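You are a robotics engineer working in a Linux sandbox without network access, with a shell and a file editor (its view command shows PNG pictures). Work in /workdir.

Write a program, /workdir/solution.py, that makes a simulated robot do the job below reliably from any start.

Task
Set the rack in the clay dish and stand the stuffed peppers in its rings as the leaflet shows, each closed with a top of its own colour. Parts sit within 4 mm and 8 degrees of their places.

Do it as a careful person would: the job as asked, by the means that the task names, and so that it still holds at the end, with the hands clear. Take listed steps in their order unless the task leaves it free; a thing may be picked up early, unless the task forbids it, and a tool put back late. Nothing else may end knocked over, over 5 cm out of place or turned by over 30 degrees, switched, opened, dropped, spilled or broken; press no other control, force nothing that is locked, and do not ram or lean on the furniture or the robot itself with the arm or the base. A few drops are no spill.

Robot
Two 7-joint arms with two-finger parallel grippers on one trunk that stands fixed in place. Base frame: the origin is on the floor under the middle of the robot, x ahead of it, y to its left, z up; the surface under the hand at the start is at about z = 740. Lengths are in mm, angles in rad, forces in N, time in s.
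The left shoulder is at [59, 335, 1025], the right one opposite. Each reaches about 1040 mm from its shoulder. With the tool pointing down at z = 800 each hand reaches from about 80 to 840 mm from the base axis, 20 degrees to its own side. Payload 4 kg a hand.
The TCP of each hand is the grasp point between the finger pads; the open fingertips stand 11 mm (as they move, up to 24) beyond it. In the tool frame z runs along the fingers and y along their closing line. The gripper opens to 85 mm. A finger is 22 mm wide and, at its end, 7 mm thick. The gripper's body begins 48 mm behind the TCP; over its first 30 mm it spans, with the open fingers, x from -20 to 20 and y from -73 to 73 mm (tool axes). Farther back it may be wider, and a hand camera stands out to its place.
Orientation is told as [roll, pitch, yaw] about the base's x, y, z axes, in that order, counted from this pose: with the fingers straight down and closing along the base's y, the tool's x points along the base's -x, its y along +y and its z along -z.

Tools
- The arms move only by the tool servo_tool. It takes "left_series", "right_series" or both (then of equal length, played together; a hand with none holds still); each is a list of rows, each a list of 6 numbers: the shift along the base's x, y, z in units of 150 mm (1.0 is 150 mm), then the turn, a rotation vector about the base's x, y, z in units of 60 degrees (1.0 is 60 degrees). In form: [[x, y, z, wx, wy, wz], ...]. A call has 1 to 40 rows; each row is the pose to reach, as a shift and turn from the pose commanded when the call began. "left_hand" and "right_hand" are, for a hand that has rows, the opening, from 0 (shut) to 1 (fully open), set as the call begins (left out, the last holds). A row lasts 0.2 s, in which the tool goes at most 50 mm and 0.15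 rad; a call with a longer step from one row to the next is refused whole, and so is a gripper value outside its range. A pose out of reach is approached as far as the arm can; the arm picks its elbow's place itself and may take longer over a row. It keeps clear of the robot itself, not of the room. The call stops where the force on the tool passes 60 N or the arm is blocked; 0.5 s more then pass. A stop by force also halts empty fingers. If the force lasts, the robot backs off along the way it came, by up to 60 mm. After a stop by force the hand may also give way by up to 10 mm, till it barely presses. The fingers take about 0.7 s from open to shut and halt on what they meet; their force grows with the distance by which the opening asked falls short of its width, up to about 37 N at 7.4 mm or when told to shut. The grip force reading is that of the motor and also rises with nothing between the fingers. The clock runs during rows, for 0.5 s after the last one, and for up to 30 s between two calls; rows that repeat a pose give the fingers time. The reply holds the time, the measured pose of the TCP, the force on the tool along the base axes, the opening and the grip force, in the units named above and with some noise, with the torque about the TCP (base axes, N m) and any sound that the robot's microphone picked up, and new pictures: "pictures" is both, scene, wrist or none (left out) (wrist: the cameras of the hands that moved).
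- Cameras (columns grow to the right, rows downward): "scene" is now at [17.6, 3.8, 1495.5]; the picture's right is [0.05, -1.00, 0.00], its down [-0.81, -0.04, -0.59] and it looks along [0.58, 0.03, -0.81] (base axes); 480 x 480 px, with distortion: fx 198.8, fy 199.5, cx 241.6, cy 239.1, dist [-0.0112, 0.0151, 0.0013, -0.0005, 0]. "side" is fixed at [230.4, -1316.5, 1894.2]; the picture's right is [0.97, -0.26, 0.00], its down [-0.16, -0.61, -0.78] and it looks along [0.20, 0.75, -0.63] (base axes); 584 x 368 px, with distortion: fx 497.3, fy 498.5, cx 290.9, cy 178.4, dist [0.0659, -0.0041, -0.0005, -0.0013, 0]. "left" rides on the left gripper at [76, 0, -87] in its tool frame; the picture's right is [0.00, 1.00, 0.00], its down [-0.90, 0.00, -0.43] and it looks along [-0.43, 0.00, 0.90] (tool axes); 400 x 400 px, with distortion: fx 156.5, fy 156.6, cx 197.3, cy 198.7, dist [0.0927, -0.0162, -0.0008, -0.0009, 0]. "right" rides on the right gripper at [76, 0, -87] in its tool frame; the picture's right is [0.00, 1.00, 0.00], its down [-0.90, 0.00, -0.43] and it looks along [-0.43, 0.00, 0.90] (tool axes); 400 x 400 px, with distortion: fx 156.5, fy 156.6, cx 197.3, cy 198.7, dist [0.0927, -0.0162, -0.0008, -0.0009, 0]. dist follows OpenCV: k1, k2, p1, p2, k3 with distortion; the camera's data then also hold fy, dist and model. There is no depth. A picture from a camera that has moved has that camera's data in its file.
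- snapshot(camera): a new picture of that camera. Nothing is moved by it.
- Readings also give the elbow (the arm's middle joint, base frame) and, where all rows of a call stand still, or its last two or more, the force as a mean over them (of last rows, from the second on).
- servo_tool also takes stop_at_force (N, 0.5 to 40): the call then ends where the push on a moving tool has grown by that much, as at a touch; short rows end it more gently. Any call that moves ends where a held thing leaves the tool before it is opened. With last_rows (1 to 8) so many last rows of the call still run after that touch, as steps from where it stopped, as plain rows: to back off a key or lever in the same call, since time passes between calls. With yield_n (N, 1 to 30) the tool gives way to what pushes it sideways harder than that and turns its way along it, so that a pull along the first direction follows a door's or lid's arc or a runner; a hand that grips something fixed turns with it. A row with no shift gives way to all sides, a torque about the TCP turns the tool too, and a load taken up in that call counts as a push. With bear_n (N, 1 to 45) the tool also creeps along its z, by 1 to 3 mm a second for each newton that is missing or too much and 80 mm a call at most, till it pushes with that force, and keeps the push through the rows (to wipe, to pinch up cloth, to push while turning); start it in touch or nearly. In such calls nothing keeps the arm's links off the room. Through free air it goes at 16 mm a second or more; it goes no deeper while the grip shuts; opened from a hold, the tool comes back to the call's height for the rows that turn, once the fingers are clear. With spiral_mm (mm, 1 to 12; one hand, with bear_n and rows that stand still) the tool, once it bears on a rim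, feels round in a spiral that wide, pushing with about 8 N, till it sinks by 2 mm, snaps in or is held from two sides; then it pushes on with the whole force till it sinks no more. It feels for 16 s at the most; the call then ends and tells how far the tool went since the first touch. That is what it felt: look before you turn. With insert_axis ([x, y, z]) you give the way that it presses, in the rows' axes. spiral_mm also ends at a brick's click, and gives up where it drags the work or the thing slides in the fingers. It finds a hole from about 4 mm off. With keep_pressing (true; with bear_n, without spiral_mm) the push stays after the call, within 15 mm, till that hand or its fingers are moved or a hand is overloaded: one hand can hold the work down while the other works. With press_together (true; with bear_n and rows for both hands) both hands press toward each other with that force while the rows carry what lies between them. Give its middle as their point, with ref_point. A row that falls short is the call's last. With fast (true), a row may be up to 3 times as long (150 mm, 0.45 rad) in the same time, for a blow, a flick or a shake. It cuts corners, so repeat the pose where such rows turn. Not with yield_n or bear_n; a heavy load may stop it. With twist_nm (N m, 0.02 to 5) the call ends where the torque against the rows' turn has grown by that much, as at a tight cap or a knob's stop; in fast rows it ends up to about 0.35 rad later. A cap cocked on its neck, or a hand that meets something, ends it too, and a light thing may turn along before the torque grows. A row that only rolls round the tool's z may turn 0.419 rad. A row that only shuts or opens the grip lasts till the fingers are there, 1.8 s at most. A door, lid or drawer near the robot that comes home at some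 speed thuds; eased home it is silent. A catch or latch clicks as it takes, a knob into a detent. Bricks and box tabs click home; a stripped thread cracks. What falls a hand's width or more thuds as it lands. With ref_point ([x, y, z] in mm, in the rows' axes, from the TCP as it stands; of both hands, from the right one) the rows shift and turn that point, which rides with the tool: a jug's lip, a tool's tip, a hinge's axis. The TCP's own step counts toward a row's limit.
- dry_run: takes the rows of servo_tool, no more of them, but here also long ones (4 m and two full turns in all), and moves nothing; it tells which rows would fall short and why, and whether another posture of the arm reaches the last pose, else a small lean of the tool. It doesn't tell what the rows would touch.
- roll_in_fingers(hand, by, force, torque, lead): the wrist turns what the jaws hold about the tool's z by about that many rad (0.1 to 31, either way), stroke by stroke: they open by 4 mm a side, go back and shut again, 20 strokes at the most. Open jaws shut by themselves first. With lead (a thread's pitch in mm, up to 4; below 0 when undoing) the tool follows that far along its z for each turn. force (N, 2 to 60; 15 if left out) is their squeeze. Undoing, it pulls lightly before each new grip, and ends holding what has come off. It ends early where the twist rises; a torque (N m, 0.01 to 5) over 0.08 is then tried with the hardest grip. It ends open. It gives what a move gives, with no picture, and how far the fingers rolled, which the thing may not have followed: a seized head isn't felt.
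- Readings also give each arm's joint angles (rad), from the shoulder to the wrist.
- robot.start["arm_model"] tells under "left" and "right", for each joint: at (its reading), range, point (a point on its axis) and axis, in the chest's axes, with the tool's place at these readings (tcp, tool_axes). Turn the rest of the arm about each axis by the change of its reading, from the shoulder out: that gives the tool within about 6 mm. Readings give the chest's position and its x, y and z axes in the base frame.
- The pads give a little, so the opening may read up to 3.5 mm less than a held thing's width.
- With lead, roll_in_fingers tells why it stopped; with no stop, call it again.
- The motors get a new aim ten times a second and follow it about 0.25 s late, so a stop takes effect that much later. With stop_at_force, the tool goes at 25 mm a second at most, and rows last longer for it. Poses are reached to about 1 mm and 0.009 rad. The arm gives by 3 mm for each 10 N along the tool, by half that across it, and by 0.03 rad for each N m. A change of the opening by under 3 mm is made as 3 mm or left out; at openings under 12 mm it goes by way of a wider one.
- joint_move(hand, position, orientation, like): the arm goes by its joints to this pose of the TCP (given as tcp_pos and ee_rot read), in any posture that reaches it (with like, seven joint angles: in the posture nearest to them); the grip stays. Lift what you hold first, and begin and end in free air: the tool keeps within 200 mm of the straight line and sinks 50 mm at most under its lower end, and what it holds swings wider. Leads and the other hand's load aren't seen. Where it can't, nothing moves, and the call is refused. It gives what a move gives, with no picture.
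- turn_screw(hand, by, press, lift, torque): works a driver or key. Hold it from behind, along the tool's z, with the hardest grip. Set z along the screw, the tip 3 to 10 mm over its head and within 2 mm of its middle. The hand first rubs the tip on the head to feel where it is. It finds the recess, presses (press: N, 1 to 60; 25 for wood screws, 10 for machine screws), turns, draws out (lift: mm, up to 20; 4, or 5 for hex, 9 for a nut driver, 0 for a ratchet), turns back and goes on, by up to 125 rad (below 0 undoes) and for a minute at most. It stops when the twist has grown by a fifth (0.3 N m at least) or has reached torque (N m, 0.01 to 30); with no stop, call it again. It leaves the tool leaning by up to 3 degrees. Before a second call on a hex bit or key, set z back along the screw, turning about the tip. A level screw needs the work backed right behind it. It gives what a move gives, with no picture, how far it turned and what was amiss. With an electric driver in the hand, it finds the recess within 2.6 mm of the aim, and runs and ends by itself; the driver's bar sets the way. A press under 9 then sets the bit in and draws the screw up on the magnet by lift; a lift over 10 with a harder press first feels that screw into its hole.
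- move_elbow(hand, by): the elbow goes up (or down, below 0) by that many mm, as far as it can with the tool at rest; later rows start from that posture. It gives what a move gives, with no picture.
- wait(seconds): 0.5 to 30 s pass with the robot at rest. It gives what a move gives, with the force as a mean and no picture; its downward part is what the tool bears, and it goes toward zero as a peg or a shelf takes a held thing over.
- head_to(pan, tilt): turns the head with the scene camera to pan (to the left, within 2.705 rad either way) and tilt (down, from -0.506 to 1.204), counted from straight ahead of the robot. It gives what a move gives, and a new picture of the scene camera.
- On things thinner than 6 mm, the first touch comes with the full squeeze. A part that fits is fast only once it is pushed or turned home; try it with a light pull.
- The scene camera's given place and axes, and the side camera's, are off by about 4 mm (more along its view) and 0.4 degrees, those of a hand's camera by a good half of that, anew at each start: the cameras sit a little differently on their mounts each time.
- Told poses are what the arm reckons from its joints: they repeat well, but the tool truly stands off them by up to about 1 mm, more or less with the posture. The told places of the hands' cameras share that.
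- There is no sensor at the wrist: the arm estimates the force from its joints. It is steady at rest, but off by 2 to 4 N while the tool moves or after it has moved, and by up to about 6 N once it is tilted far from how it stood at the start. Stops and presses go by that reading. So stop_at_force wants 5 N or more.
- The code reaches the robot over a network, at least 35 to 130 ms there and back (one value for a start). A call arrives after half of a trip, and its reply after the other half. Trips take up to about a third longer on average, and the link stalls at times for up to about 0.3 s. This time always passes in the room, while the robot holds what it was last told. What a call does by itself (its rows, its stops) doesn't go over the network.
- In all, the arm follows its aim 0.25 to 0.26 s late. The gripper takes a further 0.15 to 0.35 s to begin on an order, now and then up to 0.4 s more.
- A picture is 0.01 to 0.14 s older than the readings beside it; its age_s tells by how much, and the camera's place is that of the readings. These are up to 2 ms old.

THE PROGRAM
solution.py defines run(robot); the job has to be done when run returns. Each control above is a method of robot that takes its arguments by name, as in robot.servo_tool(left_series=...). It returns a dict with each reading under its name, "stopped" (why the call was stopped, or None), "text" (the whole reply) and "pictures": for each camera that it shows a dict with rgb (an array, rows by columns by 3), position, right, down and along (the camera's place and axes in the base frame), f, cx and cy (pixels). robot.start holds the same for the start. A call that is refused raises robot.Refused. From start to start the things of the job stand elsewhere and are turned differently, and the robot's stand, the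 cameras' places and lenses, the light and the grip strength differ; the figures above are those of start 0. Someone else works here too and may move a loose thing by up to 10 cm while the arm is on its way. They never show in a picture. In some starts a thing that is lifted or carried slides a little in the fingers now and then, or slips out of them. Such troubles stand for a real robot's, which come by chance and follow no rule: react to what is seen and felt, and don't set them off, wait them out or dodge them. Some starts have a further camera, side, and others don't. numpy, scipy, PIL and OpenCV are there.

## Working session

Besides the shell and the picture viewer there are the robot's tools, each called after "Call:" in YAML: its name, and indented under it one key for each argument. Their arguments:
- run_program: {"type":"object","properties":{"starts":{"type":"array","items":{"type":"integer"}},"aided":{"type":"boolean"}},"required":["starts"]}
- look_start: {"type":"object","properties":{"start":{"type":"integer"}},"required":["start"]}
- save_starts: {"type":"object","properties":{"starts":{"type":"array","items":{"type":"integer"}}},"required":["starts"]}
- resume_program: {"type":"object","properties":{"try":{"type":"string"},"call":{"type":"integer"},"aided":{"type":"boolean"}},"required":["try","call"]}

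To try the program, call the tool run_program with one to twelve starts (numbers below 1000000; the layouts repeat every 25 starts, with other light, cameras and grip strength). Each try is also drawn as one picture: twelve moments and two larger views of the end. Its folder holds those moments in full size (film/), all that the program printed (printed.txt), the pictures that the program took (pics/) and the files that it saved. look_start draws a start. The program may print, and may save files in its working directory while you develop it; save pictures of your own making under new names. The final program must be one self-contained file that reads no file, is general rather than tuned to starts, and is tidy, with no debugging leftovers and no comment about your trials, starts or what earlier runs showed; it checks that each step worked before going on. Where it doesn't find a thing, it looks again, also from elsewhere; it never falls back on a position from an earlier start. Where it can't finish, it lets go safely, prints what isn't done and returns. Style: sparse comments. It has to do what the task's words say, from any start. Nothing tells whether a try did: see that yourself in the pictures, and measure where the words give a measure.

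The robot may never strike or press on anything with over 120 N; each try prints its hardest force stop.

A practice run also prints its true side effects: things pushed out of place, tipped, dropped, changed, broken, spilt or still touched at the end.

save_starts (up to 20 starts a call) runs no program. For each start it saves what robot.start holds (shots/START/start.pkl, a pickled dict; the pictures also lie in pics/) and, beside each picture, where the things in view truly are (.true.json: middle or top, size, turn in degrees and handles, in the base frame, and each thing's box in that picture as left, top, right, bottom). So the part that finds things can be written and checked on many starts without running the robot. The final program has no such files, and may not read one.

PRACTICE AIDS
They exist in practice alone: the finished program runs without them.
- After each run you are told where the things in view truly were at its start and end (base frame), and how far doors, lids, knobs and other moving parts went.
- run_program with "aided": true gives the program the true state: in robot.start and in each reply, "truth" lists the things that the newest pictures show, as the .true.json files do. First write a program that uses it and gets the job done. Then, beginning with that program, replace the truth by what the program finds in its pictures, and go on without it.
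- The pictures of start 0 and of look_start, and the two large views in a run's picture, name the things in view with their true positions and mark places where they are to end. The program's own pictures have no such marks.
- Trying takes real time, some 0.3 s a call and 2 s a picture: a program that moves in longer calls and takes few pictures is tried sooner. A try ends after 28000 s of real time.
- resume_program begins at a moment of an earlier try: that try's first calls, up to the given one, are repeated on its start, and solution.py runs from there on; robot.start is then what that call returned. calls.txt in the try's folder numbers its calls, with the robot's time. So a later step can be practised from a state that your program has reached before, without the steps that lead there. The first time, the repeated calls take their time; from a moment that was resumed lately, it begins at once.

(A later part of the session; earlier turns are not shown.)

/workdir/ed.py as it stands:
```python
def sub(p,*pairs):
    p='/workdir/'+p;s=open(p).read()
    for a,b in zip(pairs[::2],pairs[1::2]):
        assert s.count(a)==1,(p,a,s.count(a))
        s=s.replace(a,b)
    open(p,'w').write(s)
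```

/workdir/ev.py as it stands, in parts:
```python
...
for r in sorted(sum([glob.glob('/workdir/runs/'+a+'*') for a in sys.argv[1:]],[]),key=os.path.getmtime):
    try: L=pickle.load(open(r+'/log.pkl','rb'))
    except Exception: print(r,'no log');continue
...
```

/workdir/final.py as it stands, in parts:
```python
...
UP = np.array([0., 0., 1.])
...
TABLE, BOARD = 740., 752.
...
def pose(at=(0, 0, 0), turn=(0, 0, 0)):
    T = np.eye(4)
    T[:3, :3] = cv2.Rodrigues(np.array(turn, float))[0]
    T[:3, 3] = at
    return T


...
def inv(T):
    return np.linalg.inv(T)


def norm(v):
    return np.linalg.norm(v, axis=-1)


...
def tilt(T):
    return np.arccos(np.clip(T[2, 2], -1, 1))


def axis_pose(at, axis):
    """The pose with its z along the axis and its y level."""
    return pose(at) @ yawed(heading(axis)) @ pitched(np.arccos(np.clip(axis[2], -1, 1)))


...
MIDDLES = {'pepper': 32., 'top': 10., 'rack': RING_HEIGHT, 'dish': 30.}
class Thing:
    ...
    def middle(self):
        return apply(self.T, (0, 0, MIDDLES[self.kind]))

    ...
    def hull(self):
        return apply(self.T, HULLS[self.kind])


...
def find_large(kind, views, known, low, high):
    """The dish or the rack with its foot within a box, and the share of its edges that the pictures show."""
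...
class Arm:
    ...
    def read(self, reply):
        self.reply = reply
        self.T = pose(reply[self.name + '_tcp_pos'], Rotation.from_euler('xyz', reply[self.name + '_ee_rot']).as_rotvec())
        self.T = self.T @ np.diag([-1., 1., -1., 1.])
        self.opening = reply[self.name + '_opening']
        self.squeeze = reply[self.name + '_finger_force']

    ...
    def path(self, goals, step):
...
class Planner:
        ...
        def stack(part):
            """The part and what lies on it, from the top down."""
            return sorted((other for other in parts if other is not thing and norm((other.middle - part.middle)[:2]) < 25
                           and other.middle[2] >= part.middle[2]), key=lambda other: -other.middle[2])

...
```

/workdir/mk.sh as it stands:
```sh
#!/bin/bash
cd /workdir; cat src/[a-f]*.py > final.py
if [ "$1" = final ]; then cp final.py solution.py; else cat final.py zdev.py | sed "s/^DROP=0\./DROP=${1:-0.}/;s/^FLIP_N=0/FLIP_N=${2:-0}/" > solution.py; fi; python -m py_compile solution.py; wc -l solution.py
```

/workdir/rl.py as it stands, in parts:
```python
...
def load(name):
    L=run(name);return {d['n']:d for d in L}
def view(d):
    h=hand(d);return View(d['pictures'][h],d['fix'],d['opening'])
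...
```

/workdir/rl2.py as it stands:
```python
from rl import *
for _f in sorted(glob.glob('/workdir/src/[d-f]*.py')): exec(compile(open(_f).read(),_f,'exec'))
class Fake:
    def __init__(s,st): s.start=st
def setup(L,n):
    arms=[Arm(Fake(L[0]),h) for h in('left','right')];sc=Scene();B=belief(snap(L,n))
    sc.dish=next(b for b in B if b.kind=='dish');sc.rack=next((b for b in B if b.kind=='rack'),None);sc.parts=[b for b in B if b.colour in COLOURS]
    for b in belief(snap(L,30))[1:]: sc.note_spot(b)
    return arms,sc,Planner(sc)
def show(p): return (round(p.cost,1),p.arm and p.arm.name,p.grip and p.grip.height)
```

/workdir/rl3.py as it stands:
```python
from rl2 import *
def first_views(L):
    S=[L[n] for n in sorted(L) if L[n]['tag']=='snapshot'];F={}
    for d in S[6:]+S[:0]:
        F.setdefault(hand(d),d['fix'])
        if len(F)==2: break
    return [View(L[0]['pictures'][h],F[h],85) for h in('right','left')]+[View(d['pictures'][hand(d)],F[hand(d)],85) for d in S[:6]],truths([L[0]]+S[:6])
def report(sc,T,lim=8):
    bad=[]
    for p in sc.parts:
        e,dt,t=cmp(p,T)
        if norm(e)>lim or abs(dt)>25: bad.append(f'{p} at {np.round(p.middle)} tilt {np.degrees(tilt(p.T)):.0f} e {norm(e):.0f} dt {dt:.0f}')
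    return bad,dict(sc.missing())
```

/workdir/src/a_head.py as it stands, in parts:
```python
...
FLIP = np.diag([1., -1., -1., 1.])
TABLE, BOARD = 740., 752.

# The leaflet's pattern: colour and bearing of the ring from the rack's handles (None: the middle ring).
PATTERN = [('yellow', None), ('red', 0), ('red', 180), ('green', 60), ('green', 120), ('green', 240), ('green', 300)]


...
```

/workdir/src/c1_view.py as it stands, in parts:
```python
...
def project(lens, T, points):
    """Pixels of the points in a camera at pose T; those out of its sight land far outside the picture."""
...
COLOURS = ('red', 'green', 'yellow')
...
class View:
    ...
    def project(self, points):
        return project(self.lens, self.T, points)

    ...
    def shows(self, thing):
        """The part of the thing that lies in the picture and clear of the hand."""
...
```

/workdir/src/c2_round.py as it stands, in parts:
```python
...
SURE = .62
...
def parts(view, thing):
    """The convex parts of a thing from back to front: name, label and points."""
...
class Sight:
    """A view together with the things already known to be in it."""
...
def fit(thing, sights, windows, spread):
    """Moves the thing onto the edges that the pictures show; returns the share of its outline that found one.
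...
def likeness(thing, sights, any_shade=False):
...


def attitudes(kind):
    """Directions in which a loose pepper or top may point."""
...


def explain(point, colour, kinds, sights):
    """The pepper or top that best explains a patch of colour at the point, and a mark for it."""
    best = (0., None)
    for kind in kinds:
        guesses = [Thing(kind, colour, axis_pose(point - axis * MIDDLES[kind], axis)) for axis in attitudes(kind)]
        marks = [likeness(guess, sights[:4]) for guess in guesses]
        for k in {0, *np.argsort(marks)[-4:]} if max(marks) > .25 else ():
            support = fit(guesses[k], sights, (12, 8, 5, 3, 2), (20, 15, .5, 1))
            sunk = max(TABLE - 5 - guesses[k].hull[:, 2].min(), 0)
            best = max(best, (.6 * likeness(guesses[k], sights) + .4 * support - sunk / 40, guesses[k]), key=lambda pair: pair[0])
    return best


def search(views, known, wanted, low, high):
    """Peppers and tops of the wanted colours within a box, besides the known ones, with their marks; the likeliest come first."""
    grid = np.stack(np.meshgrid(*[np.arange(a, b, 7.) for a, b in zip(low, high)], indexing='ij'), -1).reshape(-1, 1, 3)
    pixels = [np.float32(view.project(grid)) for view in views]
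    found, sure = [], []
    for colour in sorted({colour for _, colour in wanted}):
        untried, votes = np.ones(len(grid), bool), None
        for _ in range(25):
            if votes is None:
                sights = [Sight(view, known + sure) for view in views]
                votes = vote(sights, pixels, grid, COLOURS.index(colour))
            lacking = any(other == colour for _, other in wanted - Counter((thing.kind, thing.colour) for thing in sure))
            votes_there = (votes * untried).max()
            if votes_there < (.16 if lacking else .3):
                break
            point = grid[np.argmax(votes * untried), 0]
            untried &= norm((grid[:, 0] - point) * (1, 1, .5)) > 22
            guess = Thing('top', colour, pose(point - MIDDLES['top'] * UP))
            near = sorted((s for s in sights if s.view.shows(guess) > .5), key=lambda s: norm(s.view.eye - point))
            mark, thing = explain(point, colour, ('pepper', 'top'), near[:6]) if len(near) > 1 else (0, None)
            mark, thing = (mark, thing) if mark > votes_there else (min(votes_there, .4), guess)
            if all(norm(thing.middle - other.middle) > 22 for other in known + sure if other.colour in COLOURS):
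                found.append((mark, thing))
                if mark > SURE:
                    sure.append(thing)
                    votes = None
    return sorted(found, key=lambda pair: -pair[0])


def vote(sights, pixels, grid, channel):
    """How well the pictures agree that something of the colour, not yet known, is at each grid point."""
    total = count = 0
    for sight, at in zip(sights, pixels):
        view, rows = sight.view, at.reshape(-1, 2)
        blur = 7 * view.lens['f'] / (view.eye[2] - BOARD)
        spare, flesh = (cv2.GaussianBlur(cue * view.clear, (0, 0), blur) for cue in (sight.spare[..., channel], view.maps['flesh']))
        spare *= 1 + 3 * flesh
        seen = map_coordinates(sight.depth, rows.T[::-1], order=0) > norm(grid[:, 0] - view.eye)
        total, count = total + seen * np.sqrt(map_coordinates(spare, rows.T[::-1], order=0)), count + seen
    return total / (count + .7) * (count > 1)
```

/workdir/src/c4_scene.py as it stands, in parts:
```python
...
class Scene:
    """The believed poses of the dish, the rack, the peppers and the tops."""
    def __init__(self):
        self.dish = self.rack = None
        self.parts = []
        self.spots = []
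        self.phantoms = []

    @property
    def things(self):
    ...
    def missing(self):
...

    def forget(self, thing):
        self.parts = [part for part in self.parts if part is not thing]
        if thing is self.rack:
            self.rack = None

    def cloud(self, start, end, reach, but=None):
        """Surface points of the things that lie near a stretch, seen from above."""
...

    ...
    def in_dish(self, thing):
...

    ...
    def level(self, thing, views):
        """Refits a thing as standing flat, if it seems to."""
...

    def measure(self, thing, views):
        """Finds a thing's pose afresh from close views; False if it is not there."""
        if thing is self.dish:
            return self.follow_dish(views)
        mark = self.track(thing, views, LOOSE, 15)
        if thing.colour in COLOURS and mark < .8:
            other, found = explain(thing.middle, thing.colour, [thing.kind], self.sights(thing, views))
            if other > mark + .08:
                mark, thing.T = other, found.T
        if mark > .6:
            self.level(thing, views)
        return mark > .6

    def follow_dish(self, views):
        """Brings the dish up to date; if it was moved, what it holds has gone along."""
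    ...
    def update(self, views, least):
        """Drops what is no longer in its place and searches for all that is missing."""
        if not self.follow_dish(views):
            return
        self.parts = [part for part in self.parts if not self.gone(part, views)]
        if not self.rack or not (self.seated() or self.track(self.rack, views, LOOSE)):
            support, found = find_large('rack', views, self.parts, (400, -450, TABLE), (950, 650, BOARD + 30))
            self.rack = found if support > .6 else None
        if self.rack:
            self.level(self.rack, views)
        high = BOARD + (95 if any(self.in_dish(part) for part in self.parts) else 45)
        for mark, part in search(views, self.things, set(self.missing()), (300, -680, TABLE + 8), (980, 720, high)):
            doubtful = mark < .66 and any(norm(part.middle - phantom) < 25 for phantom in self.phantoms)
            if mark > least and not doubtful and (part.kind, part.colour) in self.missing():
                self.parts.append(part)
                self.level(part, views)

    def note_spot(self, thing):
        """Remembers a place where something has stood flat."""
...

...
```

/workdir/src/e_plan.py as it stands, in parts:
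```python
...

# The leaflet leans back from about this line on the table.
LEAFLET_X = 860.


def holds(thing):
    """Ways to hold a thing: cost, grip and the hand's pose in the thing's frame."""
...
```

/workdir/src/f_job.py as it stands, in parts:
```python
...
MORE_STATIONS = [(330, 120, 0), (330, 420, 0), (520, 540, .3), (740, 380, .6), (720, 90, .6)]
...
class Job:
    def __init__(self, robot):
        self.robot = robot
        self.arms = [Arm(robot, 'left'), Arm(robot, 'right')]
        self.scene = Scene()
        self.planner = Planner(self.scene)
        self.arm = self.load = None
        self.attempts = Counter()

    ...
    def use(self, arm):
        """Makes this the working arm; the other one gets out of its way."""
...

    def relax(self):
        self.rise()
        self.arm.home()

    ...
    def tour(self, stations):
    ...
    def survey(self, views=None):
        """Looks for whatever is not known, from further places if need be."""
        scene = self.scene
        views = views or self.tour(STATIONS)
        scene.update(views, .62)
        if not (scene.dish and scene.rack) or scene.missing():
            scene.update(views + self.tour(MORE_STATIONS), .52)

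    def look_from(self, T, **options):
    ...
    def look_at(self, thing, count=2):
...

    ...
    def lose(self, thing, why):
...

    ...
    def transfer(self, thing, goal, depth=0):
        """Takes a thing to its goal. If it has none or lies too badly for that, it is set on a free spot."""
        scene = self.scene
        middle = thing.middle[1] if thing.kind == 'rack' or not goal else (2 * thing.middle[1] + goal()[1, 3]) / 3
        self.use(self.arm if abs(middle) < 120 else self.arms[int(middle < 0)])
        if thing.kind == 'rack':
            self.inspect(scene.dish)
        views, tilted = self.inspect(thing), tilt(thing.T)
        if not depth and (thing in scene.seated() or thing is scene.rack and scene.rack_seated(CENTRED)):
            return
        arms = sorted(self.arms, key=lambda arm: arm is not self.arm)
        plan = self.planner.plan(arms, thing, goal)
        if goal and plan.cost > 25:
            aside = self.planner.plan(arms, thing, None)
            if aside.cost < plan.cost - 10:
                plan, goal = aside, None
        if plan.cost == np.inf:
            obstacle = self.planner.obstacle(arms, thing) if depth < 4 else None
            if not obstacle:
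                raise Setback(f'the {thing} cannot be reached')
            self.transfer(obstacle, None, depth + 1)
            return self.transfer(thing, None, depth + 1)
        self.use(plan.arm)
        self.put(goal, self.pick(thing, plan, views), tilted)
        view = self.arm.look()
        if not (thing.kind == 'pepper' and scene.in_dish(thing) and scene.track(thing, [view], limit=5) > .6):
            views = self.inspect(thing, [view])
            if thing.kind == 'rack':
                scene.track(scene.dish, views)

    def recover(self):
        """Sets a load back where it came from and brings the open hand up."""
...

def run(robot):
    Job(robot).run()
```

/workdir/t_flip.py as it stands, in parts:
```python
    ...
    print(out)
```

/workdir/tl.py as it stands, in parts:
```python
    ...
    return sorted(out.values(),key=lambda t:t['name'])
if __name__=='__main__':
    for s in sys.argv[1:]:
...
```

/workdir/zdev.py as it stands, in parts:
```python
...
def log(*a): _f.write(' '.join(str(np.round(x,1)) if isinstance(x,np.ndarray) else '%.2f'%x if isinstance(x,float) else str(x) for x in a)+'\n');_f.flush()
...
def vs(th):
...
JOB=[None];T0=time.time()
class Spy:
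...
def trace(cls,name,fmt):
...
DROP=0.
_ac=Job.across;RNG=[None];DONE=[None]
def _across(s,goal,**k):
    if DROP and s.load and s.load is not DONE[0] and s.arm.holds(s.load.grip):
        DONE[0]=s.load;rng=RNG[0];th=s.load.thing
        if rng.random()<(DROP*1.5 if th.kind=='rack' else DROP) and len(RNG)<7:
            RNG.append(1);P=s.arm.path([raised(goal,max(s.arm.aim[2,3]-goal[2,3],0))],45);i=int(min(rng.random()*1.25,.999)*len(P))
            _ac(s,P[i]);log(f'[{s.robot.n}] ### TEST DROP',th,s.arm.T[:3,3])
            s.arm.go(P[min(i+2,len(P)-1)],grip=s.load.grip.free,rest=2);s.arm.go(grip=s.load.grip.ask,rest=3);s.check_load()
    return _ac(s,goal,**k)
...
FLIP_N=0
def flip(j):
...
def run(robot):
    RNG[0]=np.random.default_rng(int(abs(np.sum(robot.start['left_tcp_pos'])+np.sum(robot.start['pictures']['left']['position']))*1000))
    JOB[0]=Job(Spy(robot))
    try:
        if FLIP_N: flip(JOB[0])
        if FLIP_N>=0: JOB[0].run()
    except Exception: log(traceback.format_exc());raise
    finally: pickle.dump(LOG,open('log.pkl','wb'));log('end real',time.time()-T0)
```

```bash
cd /workdir && python - <<'E'
from ed import sub
s=open('src/c2_round.py').read()
a=s.index('def search(');b=s.index('def vote(')
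s=s[:a]+'''def search(views, known, colours, low, high, faintest):
    """Peppers and tops of these colours within a box, besides the known ones, each with a mark."""
    grid = np.stack(np.meshgrid(*[np.arange(a, b, 7.) for a, b in zip(low, high)], indexing='ij'), -1).reshape(-1, 1, 3)
    pixels = [np.float32(view.project(grid)) for view in views]
    found, known = [], list(known)
    for colour in sorted(colours):
        untried, votes = np.ones(len(grid), bool), None
        for _ in range(25):
            if votes is None:
                sights = [Sight(view, known) for view in views]
                votes = vote(sights, pixels, grid, COLOURS.index(colour))
            point, strength = grid[np.argmax(votes * untried), 0], (votes * untried).max()
            if strength < faintest:
                break
            untried &= norm((grid[:, 0] - point) * (1, 1, .5)) > 22
            guess = Thing('top', colour, pose(point - MIDDLES['top'] * UP))
            near = sorted((s for s in sights if s.view.shows(guess) > .5), key=lambda s: norm(s.view.eye - point))
            mark, thing = explain(point, colour, ('pepper', 'top'), near[:6]) if len(near) > 1 else (0, None)
            if mark < strength / 2:
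                mark, thing = strength / 2, guess
            if all(norm(thing.middle - other.middle) > 22 for other in known if other.colour in COLOURS):
                found.append((mark, thing))
                if mark > SURE:
                    known.append(thing)
                    votes = None
    return found


'''+s[b:]
open('src/c2_round.py','w').write(s)
sub('src/c4_scene.py',
'''        high = BOARD + (95 if any(self.in_dish(part) for part in self.parts) else 45)
        for mark, part in search(views, self.things, set(self.missing()), (300, -680, TABLE + 8), (980, 720, high)):
            doubtful = mark < .66 and any(norm(part.middle - phantom) < 25 for phantom in self.phantoms)
            if mark > least and not doubtful and (part.kind, part.colour) in self.missing():
                self.parts.append(part)
                self.level(part, views)
''','''        for mark, part in self.signs(views, {colour for _, colour in self.missing()}, (640, 20), (340, 700), .3):
            if mark > (least if (part.kind, part.colour) in self.missing() else .75):
                self.add(part, views)

    def signs(self, views, colours, middle, reach, faintest):
        """What may be a pepper or a top not yet known, the likeliest first; one in mid-air or where a closer look has failed counts less."""
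        high = BOARD + (95 if any(self.in_dish(part) for part in self.parts) else 45)
        found = []
        for mark, part in search(views, self.things, colours, (*np.subtract(middle, reach), TABLE + 8), (*np.add(middle, reach), high), faintest):
            afloat = part.hull[:, 2].min() > BOARD + 8 and not len(self.cloud(part.middle, part.middle, 35))
            found.append((mark - .12 * afloat - .08 * any(norm(part.middle - phantom) < 25 for phantom in self.phantoms), part))
        return sorted(found, key=lambda pair: -pair[0])

    def add(self, part, views):
        if all(norm(part.middle - other.middle) > 22 for other in self.parts):
            self.parts.append(part)
            self.level(part, views)
''',
"        self.phantoms = []\n","        self.phantoms = []\n        self.traces = {}\n",
'''        self.parts = [part for part in self.parts if part is not thing]
''','''        self.parts = [part for part in self.parts if part is not thing]
        self.traces[thing.kind, thing.colour] = Thing('top', thing.colour, pose((*thing.middle[:2], BOARD)))
''')
sub('src/f_job.py',
'''        scene.update(views, .62)
        if not (scene.dish and scene.rack) or scene.missing():
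            scene.update(views + self.tour(MORE_STATIONS), .52)
''','''        scene.update(views, SURE)
        for need in scene.missing().keys() & scene.traces.keys():
            self.hunt(scene.traces.pop(need), views)
        if not (scene.dish and scene.rack) or scene.missing():
            scene.update(views + self.tour(MORE_STATIONS), .52)

    def hunt(self, trace, views):
        """Looks round the place where a part was lost, and closely at each faint sign of it."""
        scene = self.scene
        self.use(self.arm_for(trace.middle[1]))
        for _, sign in scene.signs(views + self.look_at(trace, 3), {trace.colour}, trace.middle[:2], 160, .15)[:4]:
            self.use(self.arm_for(sign.middle[1]))
            close = self.look_at(sign, 3)
            for mark, part in scene.signs(close, {trace.colour}, sign.middle[:2], 30, .15)[:1]:
                if mark > .5:
                    return scene.add(part, close)
''',
'''    def relax(self):''','''    def arm_for(self, y):
        return self.arm if abs(y) < 120 else self.arms[int(y < 0)]

    def relax(self):''',
'''        middle = thing.middle[1] if thing.kind == 'rack' or not goal else (2 * thing.middle[1] + goal()[1, 3]) / 3
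        self.use(self.arm if abs(middle) < 120 else self.arms[int(middle < 0)])
''','''        self.use(self.arm_for(thing.middle[1] if thing.kind == 'rack' or not goal else (2 * thing.middle[1] + goal()[1, 3]) / 3))
''',
"            self.load = None\n            self.lose(thing, 'is not in the fingers')","            self.load, thing.T = None, self.arm.T @ inv(hold)\n            self.lose(thing, 'is not in the fingers')",
"scene.update(views, .62)","scene.update(views, SURE)")
sub('zdev.py',"        if FLIP_N: flip(JOB[0])\n","        if RESUME: resume(JOB[0])\n        if FLIP_N: flip(JOB[0])\n",
"    JOB[0]=Job(Spy(robot))\n","""    if RESUME:
        OLD[:]=pickle.load(open('/workdir/runs/'+RESUME.split(':')[0]+'/log.pkl','rb'));robot.start={**robot.start,'arm_model':OLD[0]['arm_model']}
    JOB[0]=Job(Spy(robot))
""",
"    RNG[0]=np.random.default_rng(int(abs(np.sum(robot.start['left_tcp_pos'])+np.sum(robot.start['pictures']['left']['position']))*1000))","    RNG[0]=np.random.default_rng(int(abs(np.sum(robot.start['left_tcp_pos'])+np.sum(robot.start['right_joint angles'])+(0 if RESUME else np.sum(robot.start['pictures']['left']['position'])))*1000))",
"def run(robot):","""RESUME=''
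OLD=[]
def resume(j):
    n=int(RESUME.split(':')[1]);S=[d for d in OLD if d['tag']=='snapshot'];sc=j.scene
    for a in j.arms: a.correction=[d['fix'] for d in S if a.name in d['pictures']][-1]
    last=[d for d in S if d['n']<=n][-1];nxt=next(d for d in S if d['n']>n);j.arm=j.arms['right' in last['pictures']]
    for b in S[8]['belief'][1:]: sc.note_spot(Thing(*b))
    B=[Thing(*b) for b in nxt['belief']];sc.dish=B[0];sc.rack=next((b for b in B if b.kind=='rack'),None);sc.parts=[b for b in B if b.colour in COLOURS]
    for need in sc.missing(): sc.traces[need]=Thing('top',need[1],pose((*j.arm.T[:2,3],BOARD)))
    j.wake=lambda:(j.recover(),j.survey())
trace(Scene,'signs',lambda s,r,v,*a:(len(v),'; '.join(f'{m:.2f} {vs(t)}' for m,t in r[:3] if len(r)<12 or len(a[0])<3)))
def run(robot):""")
sub('mk.sh',"/;s/^FLIP_N=0/","/;s/^RESUME=''/RESUME='$3'/;s/^FLIP_N=0/")
E
cat > t_survey.py <<'E'
from rl3 import *
from multiprocessing import Pool
def one(r):
    L=load(r);V,T=first_views(L);sc=Scene();t0=time.time();sc.update(V,SURE)
    return r,len(sc.parts),*report(sc,T),round(time.time()-t0)
if __name__=='__main__':
    R=[os.path.basename(p) for a in sys.argv[1:] for p in sorted(glob.glob('runs/'+a+'*')) if os.path.exists(p+'/log.pkl')]
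    with Pool(4) as P:
        out=P.map(one,R)
    for o in out:
        if o[1]!=14 or o[2] or o[3]: print(*o)
    print(len(out),'surveys, mean time',np.mean([o[-1] for o in out]))
E
nproc; python t_survey.py 013 014 016 017 018 019 020 021
```

```text
2
014_start10 14 ['green top at [510. 348. 754.] tilt 35 e 11 dt 1'] {} 44
014_start5 14 ['green top at [556. 266. 757.] tilt 33 e 8 dt 4'] {} 47
014_start7 14 ['green top at [493. 446. 747.] tilt 34 e 7 dt 34'] {} 38
016_start7 14 ['green top at [494. 445. 748.] tilt 47 e 10 dt 47'] {} 42
017_start10 14 ['green top at [510. 349. 753.] tilt 33 e 11 dt -1'] {} 45
017_start4 14 ['green top at [ 469. -311.  748.] tilt 26 e 4 dt 26'] {} 40
017_start8 14 ['green pepper at [813. -13. 772.] tilt 0 e 14 dt 0'] {} 45
019_start29 14 ['green top at [ 471. -311.  751.] tilt 31 e 7 dt 31'] {} 46
019_start36 13 [] {('pepper', 'green'): 1} 47
021_start75 13 ['green top at [571. 284. 754.] tilt 32 e 9 dt 32'] {('top', 'red'): 1} 24
27 surveys, mean time 42.851851851851855
```

```bash
cd /workdir && grep -m2 update runs/019_start36/log.txt runs/021_start75/log.txt; python - <<'E'
from rl3 import *
for r in('019_start36','021_start75','016_start7','017_start8'):
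    L=load(r);V,T=first_views(L);sc=Scene();sc.follow_dish(V)
    s,sc.rack=find_large('rack', V, [], (400, -450, TABLE), (950, 650, BOARD + 30));t0=time.time()
    F=sc.signs(V,set(COLOURS),(640,20),(340,700),.3);print(r,len(F),round(time.time()-t0))
    for m,p in F[:17]:
        e,dt,t=cmp(p,T)
        if m<.75 or norm(e)>6: print('   ',round(m,2),p,np.round(p.middle),round(np.degrees(tilt(p.T))),round(norm(e)),round(dt),sum(v.shows(p)>.5 for v in V))
E
```

```text
runs/019_start36/log.txt:[15] update 8 16 missing {} real t 77.29
runs/019_start36/log.txt:[90] update 10 16 missing {} real t 165.23
runs/021_start75/log.txt:[15] update 8 15 missing {('top', 'red'): 1} real t 43.07
runs/021_start75/log.txt:[38] update 18 16 missing {} real t 83.02
019_start36 54 16
    0.68 green top [726. -20. 767.] 8 94 8 3
    0.57 green top [710. -36. 768.] 81 99 81 4
    0.54 red top [927. 293. 770.] 114 469 84 2
    0.46 green top [910. 272. 779.] 97 336 97 2
021_start75 47 16
    0.82 green top [571. 284. 754.] 32 9 32 4
    0.73 red pepper [ 812. -326.  784.] 3 3 3 3
    0.5 green top [ 798. -493.  773.] 121 382 121 2
    0.48 red pepper [349. 451. 773.] 101 645 101 2
    0.48 green top [ 742. -518.  759.] 79 373 79 2
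    0.48 red pepper [342. 458. 768.] 66 655 66 2
016_start7 39 14
    0.74 red pepper [ 719. -325.  783.] 3 2 3 4
    0.66 green top [494. 445. 748.] 47 10 47 3
    0.43 red top [911. 183. 789.] 126 441 126 2
    0.42 red top [906. 159. 790.] 134 441 134 3
    0.35 yellow top [906. 158. 788.] 134 405 134 3
017_start8 56 15
    0.73 red pepper [ 715. -236.  783.] 3 1 3 4
    0.71 green pepper [810. -17. 775.] 5 9 5 2
    0.49 yellow top [939. 279. 761.] 52 373 52 2
    0.45 green top [918. 284. 773.] 90 469 44 2
    0.44 green top [918. 300. 776.] 94 467 48 2
```

```bash
cd /workdir && python - <<'E'
from ed import sub
s=open('src/c2_round.py').read()
a=s.index('def explain(');b=s.index('def search(')
s=s[:a]+'''def explain(point, colour, kinds, sights):
    """The pepper or top that best explains a patch of colour at the point, and a mark for it."""
    best = (0., None)
    for kind in kinds:
        guesses = [Thing(kind, colour, axis_pose(point - axis * MIDDLES[kind], axis)) for axis in attitudes(kind)]
        marks = [likeness(guess, sights[:4]) for guess in guesses]
        trials = [(guesses[k], (20, 15, .5, 1), 0) for k in {0, *np.argsort(marks)[-4:]}]
        trials += [(Thing(kind, colour, pose((*point[:2], floor))), (20, .01, 1e-4, 1), .02) for floor in (TABLE, BOARD)]
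        for guess, spread, bonus in trials if max(marks) > .25 else ():
            support = fit(guess, sights, (12, 8, 5, 3, 2), spread)
            sunk = max(TABLE - 5 - guess.hull[:, 2].min(), 0)
            best = max(best, (.6 * likeness(guess, sights) + .4 * support + bonus - sunk / 40, guess), key=lambda pair: pair[0])
    return best


'''+s[b:]
open('src/c2_round.py','w').write(s)
sub('t_survey.py','Pool(4)','Pool(2)')
E
python t_survey.py 013 014 016 017 018 019 020 021; ./mk.sh 0. 0 019_start32:443; sed -n 440,444p runs/019_start32/calls.txt | cut -c1-100
```

```text
014_start10 14 ['green top at [508. 349. 750.] tilt 0 e 7 dt -34'] {} 27
014_start5 14 ['green top at [555. 267. 762.] tilt 0 e 9 dt -29'] {} 26
017_start10 14 ['green top at [508. 350. 750.] tilt 0 e 7 dt -34'] {} 30
021_start75 13 [] {('top', 'red'): 1} 26
27 surveys, mean time 25.925925925925927
1585 solution.py
440 673.7 s snapshot
441 676.8 s servo_tool
442 678.3 s servo_tool
443 680.0 s servo_tool
444 681.9 s servo_tool
```

Call:
resume_program:
  try: "019_start32"
  call: 443
  aided: true

```text
start 32: the program crashed; ended at 680 s after 0 calls; force stops 0; side effects: none; picture: runs/022_start32/film.png
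truly, at the start (base frame, mm): clay dish middle [650.0, 75.0, 772.0], turned -90.0 degrees; pepper rack middle [782.0, 409.0, 784.0], turned -179.0 degrees; stuffed yellow pepper middle [643.0, -210.0, 782.0], turned -90.0 degrees; yellow pepper top middle [535.0, 333.0, 769.0], turned -54.0 degrees; stuffed red pepper middle [643.0, -125.0, 782.0], turned -53.0 degrees; red pepper top middle [532.0, -353.0, 763.0], turned 168.0 degrees; stuffed red pepper middle [719.0, -326.0, 782.0], turned -89.0 degrees; red pepper top middle [469.0, 245.0, 757.0], turned 15.0 degrees; stuffed green pepper middle [821.0, -326.0, 782.0], turned 5.0 degrees; green pepper top middle [481.0, -60.0, 757.0], turned -63.0 degrees; stuffed green pepper middle [643.0, -295.0, 782.0], turned 58.0 degrees; green pepper top middle [488.0, -249.0, 757.0], turned 37.0 degrees; stuffed green pepper middle [725.0, -210.0, 782.0], turned 95.0 degrees; green pepper top middle [491.0, 447.0, 757.0], turned -161.0 degrees; stuffed green pepper middle [839.0, -253.0, 782.0], turned -123.0 degrees; green pepper top middle [813.0, -153.0, 769.0], turned -31.0 degrees
truly, at the end (base frame, mm): clay dish middle [650.0, 75.0, 772.0], turned -90.0 degrees; pepper rack middle [650.0, 76.0, 797.0], turned 90.0 degrees; stuffed yellow pepper middle [651.0, 77.0, 789.0], turned 76.0 degrees; yellow pepper top middle [649.0, 77.0, 830.0], turned -146.0 degrees; stuffed red pepper middle [650.0, 7.0, 789.0], turned -80.0 degrees; red pepper top middle [603.0, 225.0, 765.0], turned -162.0 degrees; stuffed red pepper middle [650.0, 143.0, 789.0], turned -1.0 degrees; red pepper top middle [651.0, 6.0, 830.0], turned -95.0 degrees; stuffed green pepper middle [592.0, 42.0, 789.0], turned 29.0 degrees;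 green pepper top middle [481.0, -60.0, 757.0], turned -63.0 degrees; stuffed green pepper middle [591.0, 109.0, 789.0], turned 67.0 degrees; green pepper top middle [488.0, -249.0, 757.0], turned 37.0 degrees; stuffed green pepper middle [709.0, 40.0, 789.0], turned 79.0 degrees; green pepper top middle [491.0, 447.0, 757.0], turned -161.0 degrees; stuffed green pepper middle [708.0, 110.0, 789.0], turned -117.0 degrees; green pepper top middle [813.0, -153.0, 769.0], turned -31.0 degrees
Traceback (most recent call last):
  File "solution.py", line 1581, in run
    if RESUME: resume(JOB[0])
               ~~~~~~^^^^^^^^
  File "solution.py", line 1570, in resume
    for b in S[8]['belief'][1:]: sc.note_spot(Thing(*b))
                                 ~~~~~~~~~~~~^^^^^^^^^^^
  File "solution.py", line 843, in note_spot
    if thing.kind != 'top' and tilt(thing.T) < .12 and abs(level - thing.T[2, 3]) < 5 and not self.in_dish(thing):
                                                                                              ~~~~~~~~~~~~^^^^^^^
  File "solution.py", line 730, in in_dish
    return (abs(apply(inv(self.dish.T), thing.middle)[:2]) < (122, 110)).all()
                          ^^^^^^^^^^^
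AttributeError: 'NoneType' object has no attribute 'T'
```

```bash
cd /workdir && python - <<'E'
from ed import sub
sub('zdev.py',"    for b in S[8]['belief'][1:]: sc.note_spot(Thing(*b))\n","","    for need in sc.missing(): sc.traces","    for b in S[8]['belief'][1:]: sc.note_spot(Thing(*b))\n    for need in sc.missing(): sc.traces")
E
./mk.sh 0. 0 019_start32:443
```

```text
1585 solution.py
```

Call:
resume_program:
  try: "019_start32"
  call: 443
  aided: true

```text
start 32: the program ran to its end; ended at 1061 s after 253 calls; force stops 0; side effects: none; picture: runs/023_start32/film.png
truly, at the start (base frame, mm): clay dish middle [650.0, 75.0, 772.0], turned -90.0 degrees; pepper rack middle [782.0, 409.0, 784.0], turned -179.0 degrees; stuffed yellow pepper middle [643.0, -210.0, 782.0], turned -90.0 degrees; yellow pepper top middle [535.0, 333.0, 769.0], turned -54.0 degrees; stuffed red pepper middle [643.0, -125.0, 782.0], turned -53.0 degrees; red pepper top middle [532.0, -353.0, 763.0], turned 168.0 degrees; stuffed red pepper middle [719.0, -326.0, 782.0], turned -89.0 degrees; red pepper top middle [469.0, 245.0, 757.0], turned 15.0 degrees; stuffed green pepper middle [821.0, -326.0, 782.0], turned 5.0 degrees; green pepper top middle [481.0, -60.0, 757.0], turned -63.0 degrees; stuffed green pepper middle [643.0, -295.0, 782.0], turned 58.0 degrees; green pepper top middle [488.0, -249.0, 757.0], turned 37.0 degrees; stuffed green pepper middle [725.0, -210.0, 782.0], turned 95.0 degrees; green pepper top middle [491.0, 447.0, 757.0], turned -161.0 degrees; stuffed green pepper middle [839.0, -253.0, 782.0], turned -123.0 degrees; green pepper top middle [813.0, -153.0, 769.0], turned -31.0 degrees
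truly, at the end (base frame, mm): clay dish middle [650.0, 75.0, 772.0], turned -90.0 degrees; pepper rack middle [650.0, 76.0, 797.0], turned 90.0 degrees; stuffed yellow pepper middle [651.0, 77.0, 789.0], turned 76.0 degrees; yellow pepper top middle [649.0, 77.0, 830.0], turned -146.0 degrees; stuffed red pepper middle [650.0, 7.0, 789.0], turned -80.0 degrees; red pepper top middle [649.0, 144.0, 830.0], turned 105.0 degrees; stuffed red pepper middle [650.0, 143.0, 789.0], turned -1.0 degrees; red pepper top middle [651.0, 6.0, 830.0], turned -95.0 degrees; stuffed green pepper middle [592.0, 42.0, 789.0], turned 29.0 degrees; green pepper top middle [708.0, 109.0, 830.0], turned -148.0 degrees; stuffed green pepper middle [591.0, 109.0, 789.0], turned 67.0 degrees; green pepper top middle [592.0, 42.0, 830.0], turned 142.0 degrees; stuffed green pepper middle [709.0, 40.0, 789.0], turned 79.0 degrees; green pepper top middle [592.0, 109.0, 830.0], turned 160.0 degrees; stuffed green pepper middle [708.0, 110.0, 789.0], turned -117.0 degrees; green pepper top middle [708.0, 40.0, 830.0], turned 0.0 degrees
```

```bash
cd /workdir && awk -F'[][]' '$2<=110' runs/023_start32/log.txt | cut -c1-260 | head -60
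```

```text
[22] track 0.75 10 0.75 0.00 clay dish at [650.  73. 772.] tilt 0 err [ 0.4 -1.5 -0. ] true tilt 0
[22] track 0.63 10 0.63 0.00 wire rack at [651.  76. 797.] tilt 0 err [ 1.2 -0.3  0.5] true tilt 0
[22] signs 10 0.54 red top at [913. 185. 772.] tilt 118 err [310.2 -40.5   7. ] true tilt 120; 0.42 red top at [899. 198. 788.] tilt 112 err [296.1 -27.5  22.7] true tilt 120; 0.42 red top at [900. 197. 786.] tilt 112 err [296.6 -27.9  21.3] true tilt 120
[22] update 10 15 missing {('top', 'red'): 1} real t 28.05
[29] signs 13 0.62 red top at [603. 226. 764.] tilt 120 err [-0.1  0.9 -0.8] true tilt 120; 0.19 red top at [639. 165. 767.] tilt 102 err [ 35.7 -60.4   1.5] true tilt 120; 0.13 red top at [638. 154. 762.] tilt 0 err [ 34.5 -70.6  -2.5] true tilt 120
[36] signs 3 0.62 red top at [603. 225. 765.] tilt 121 err [-0.1  0.1 -0.3] true tilt 120; 0.61 red top at [603. 225. 765.] tilt 122 err [-0.1 -0.2 -0.4] true tilt 120; 0.14 red top at [590. 218. 784.] tilt 0 err [-13.3  -7.   18.5] true tilt 120
[36] === red top goal t 742.20
[41] track 0.66 2 0.58 0.71 red top at [603. 226. 766.] tilt 123 err [0.1 1.3 1. ] true tilt 120
[41] measure True red top at [603. 226. 766.] tilt 123 err [0.1 1.3 1. ] true tilt 120
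[41] plan inf None None None True
[41] plan 13.17 left 8 1.44 False
[45] track 0.92 1 0.93 0.92 red top at [603. 225. 764.] tilt 124 err [-0.3  0.4 -0.9] true tilt 120
[45] track 0.77 3 0.70 0.81 red top at [603. 224. 764.] tilt 126 err [-0.  -0.7 -1.5] true tilt 120
[46] feel_to [ 0.1 -0.9 -0.3] None [-0.5, 2.1, -2.1] 58.10 0.00
[47] track 0.92 1 0.92 0.92 red top at [603. 224. 764.] tilt 125 err [-0.4 -0.7 -1.2] true tilt 120
[50] track 0.94 1 0.98 0.91 red top at [604. 223. 877.] tilt 124 err [ 0.6 -2.2 -2. ] true tilt 117
[54] feel_to [ 0.2 -1.  -0.3] None [-1.6, -2.5, -1.5] 40.70 8.20
[55] feel_to [ 0.4 -2.8 10.4] touch [-1.9, -1.7, -0.8] 40.70 8.70
[65] track 0.88 3 0.87 0.88 red top at [780. 406. 768.] tilt 3 err [-0.   0.9 -1.1] true tilt 0
[65] track 0.84 3 0.80 0.86 red top at [780. 406. 769.] tilt 0 err [-0.4  0.9  0.5] true tilt 0
[65] measure True red top at [780. 406. 769.] tilt 0 err [-0.4  0.9  0.5] true tilt 0
[65] === red top goal t 789.60
[73] track 0.87 2 0.88 0.87 red top at [780. 405. 768.] tilt 1 err [-0.2 -0.4 -1.1] true tilt 0
[73] track 0.84 2 0.82 0.86 red top at [780. 404. 769.] tilt 0 err [-0.4 -0.5  0.5] true tilt 0
[73] measure True red top at [780. 404. 769.] tilt 0 err [-0.4 -0.5  0.5] true tilt 0
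[73] plan 0.20 left 28 0.32 True
[76] track 0.96 1 1.00 0.93 red top at [780. 405. 769.] tilt 0 err [-0.1  0.3 -0.3] true tilt 0
[76] track 0.87 3 0.85 0.88 red top at [780. 405. 769.] tilt 0 err [-0.3  0.   0.5] true tilt 0
[77] feel_to [-0.2  0.7 -0.3] None [-1.0, -0.4, -3.3] 36.30 0.00
[78] track 0.95 1 1.00 0.91 red top at [780. 405. 769.] tilt 1 err [-0.2 -0.2 -0.5] true tilt 0
[82] track 0.90 1 0.97 0.86 red top at [780. 407. 821.] tilt 1 err [-0.3  0.2 -3.1] true tilt 0
[85] track 0.91 1 0.97 0.88 red top at [599. 198. 881.] tilt 1 err [-0.4 -0.4 -2.1] true tilt 1
[85] track 0.52 1 0.55 0.50 red pepper at [649. 143. 789.] tilt 0 err [-1.2 -0.  -0. ] true tilt 0
[88] feel_to [-0.5  1.1 -0.8] None [-1.3, 1.0, -3.2] 9.60 5.10
[89] feel_to [-0.4  1.4  1. ] touch [-1.6, 1.0, -1.5] 9.60 5.30
[100] track 0.91 3 0.88 0.93 red top at [649. 144. 830.] tilt 3 err [-0.1 -0.5 -0.3] true tilt 0
[100] measure True red top at [649. 144. 830.] tilt 3 err [-0.1 -0.5 -0.3] true tilt 0
[100] === green top goal t 835.60
[108] track 0.93 2 0.90 0.95 green top at [ 812. -153.  767.] tilt 0 err [-1.   0.4 -2.4] true tilt 0
[108] track 0.86 2 0.76 0.92 green top at [ 811. -152.  769.] tilt 0 err [-1.9  0.9  0.5] true tilt 0
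[108] measure True green top at [ 811. -152.  769.] tilt 0 err [-1.9  0.9  0.5] true tilt 0
[108] plan 1.23 right 28 0.48 True
end real 321.34
```

```bash
cd /workdir && python - <<'E'
from ed import sub
sub('src/e_plan.py','''
# The leaflet leans back from about this line on the table.
LEAFLET_X = 860.
''','')
sub('src/a_head.py',"TABLE, BOARD = 740., 752.\n","TABLE, BOARD = 740., 752.\n\n# The leaflet leans back from about this line on the table.\nLEAFLET_X = 860.\n")
sub('src/c4_scene.py',
'''the likeliest first; one in mid-air or where a closer look has failed counts less."""''','''the likeliest first.

        A sign counts less in mid-air, among the leaflet's pictures, and where a closer look has found nothing.
        """''',
'''            found.append((mark - .12 * afloat - .08 * any(norm(part.middle - phantom) < 25 for phantom in self.phantoms), part))
''','''            refuted = any(norm(part.middle - phantom) < 25 for phantom in self.phantoms)
            found.append((mark - .12 * afloat - .15 * (part.middle[0] > LEAFLET_X + 20) - .08 * refuted, part))
''',
'''        if mark > .6:
            self.level(thing, views)
        return mark > .6
''','''        found = mark > (.52 if thing.kind == 'top' and tilt(thing.T) > 1.6 else .6)
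        if found:
            self.level(thing, views)
        return found
''')
sub('zdev.py','''    if DROP and s.load and s.load is not DONE[0] and s.arm.holds(s.load.grip):
        DONE[0]=s.load;rng=RNG[0];th=s.load.thing
        if rng.random()<(DROP*1.5 if th.kind=='rack' else DROP) and len(RNG)<7:''','''    if DROP and s.load and s.arm.holds(s.load.grip):
        DONE[:]=[s.load,DONE[1]+1 if s.load is DONE[0] else 0];rng=RNG[0];th=s.load.thing
        if DONE[1]<2 and rng.random()<DROP*(.4,.6)[DONE[1]]*(1.5 if th.kind=='rack' else 1) and len(RNG)<6:''',"DONE=[None]","DONE=[None,0]")
E
./mk.sh 0.22
```

```text
1590 solution.py
```

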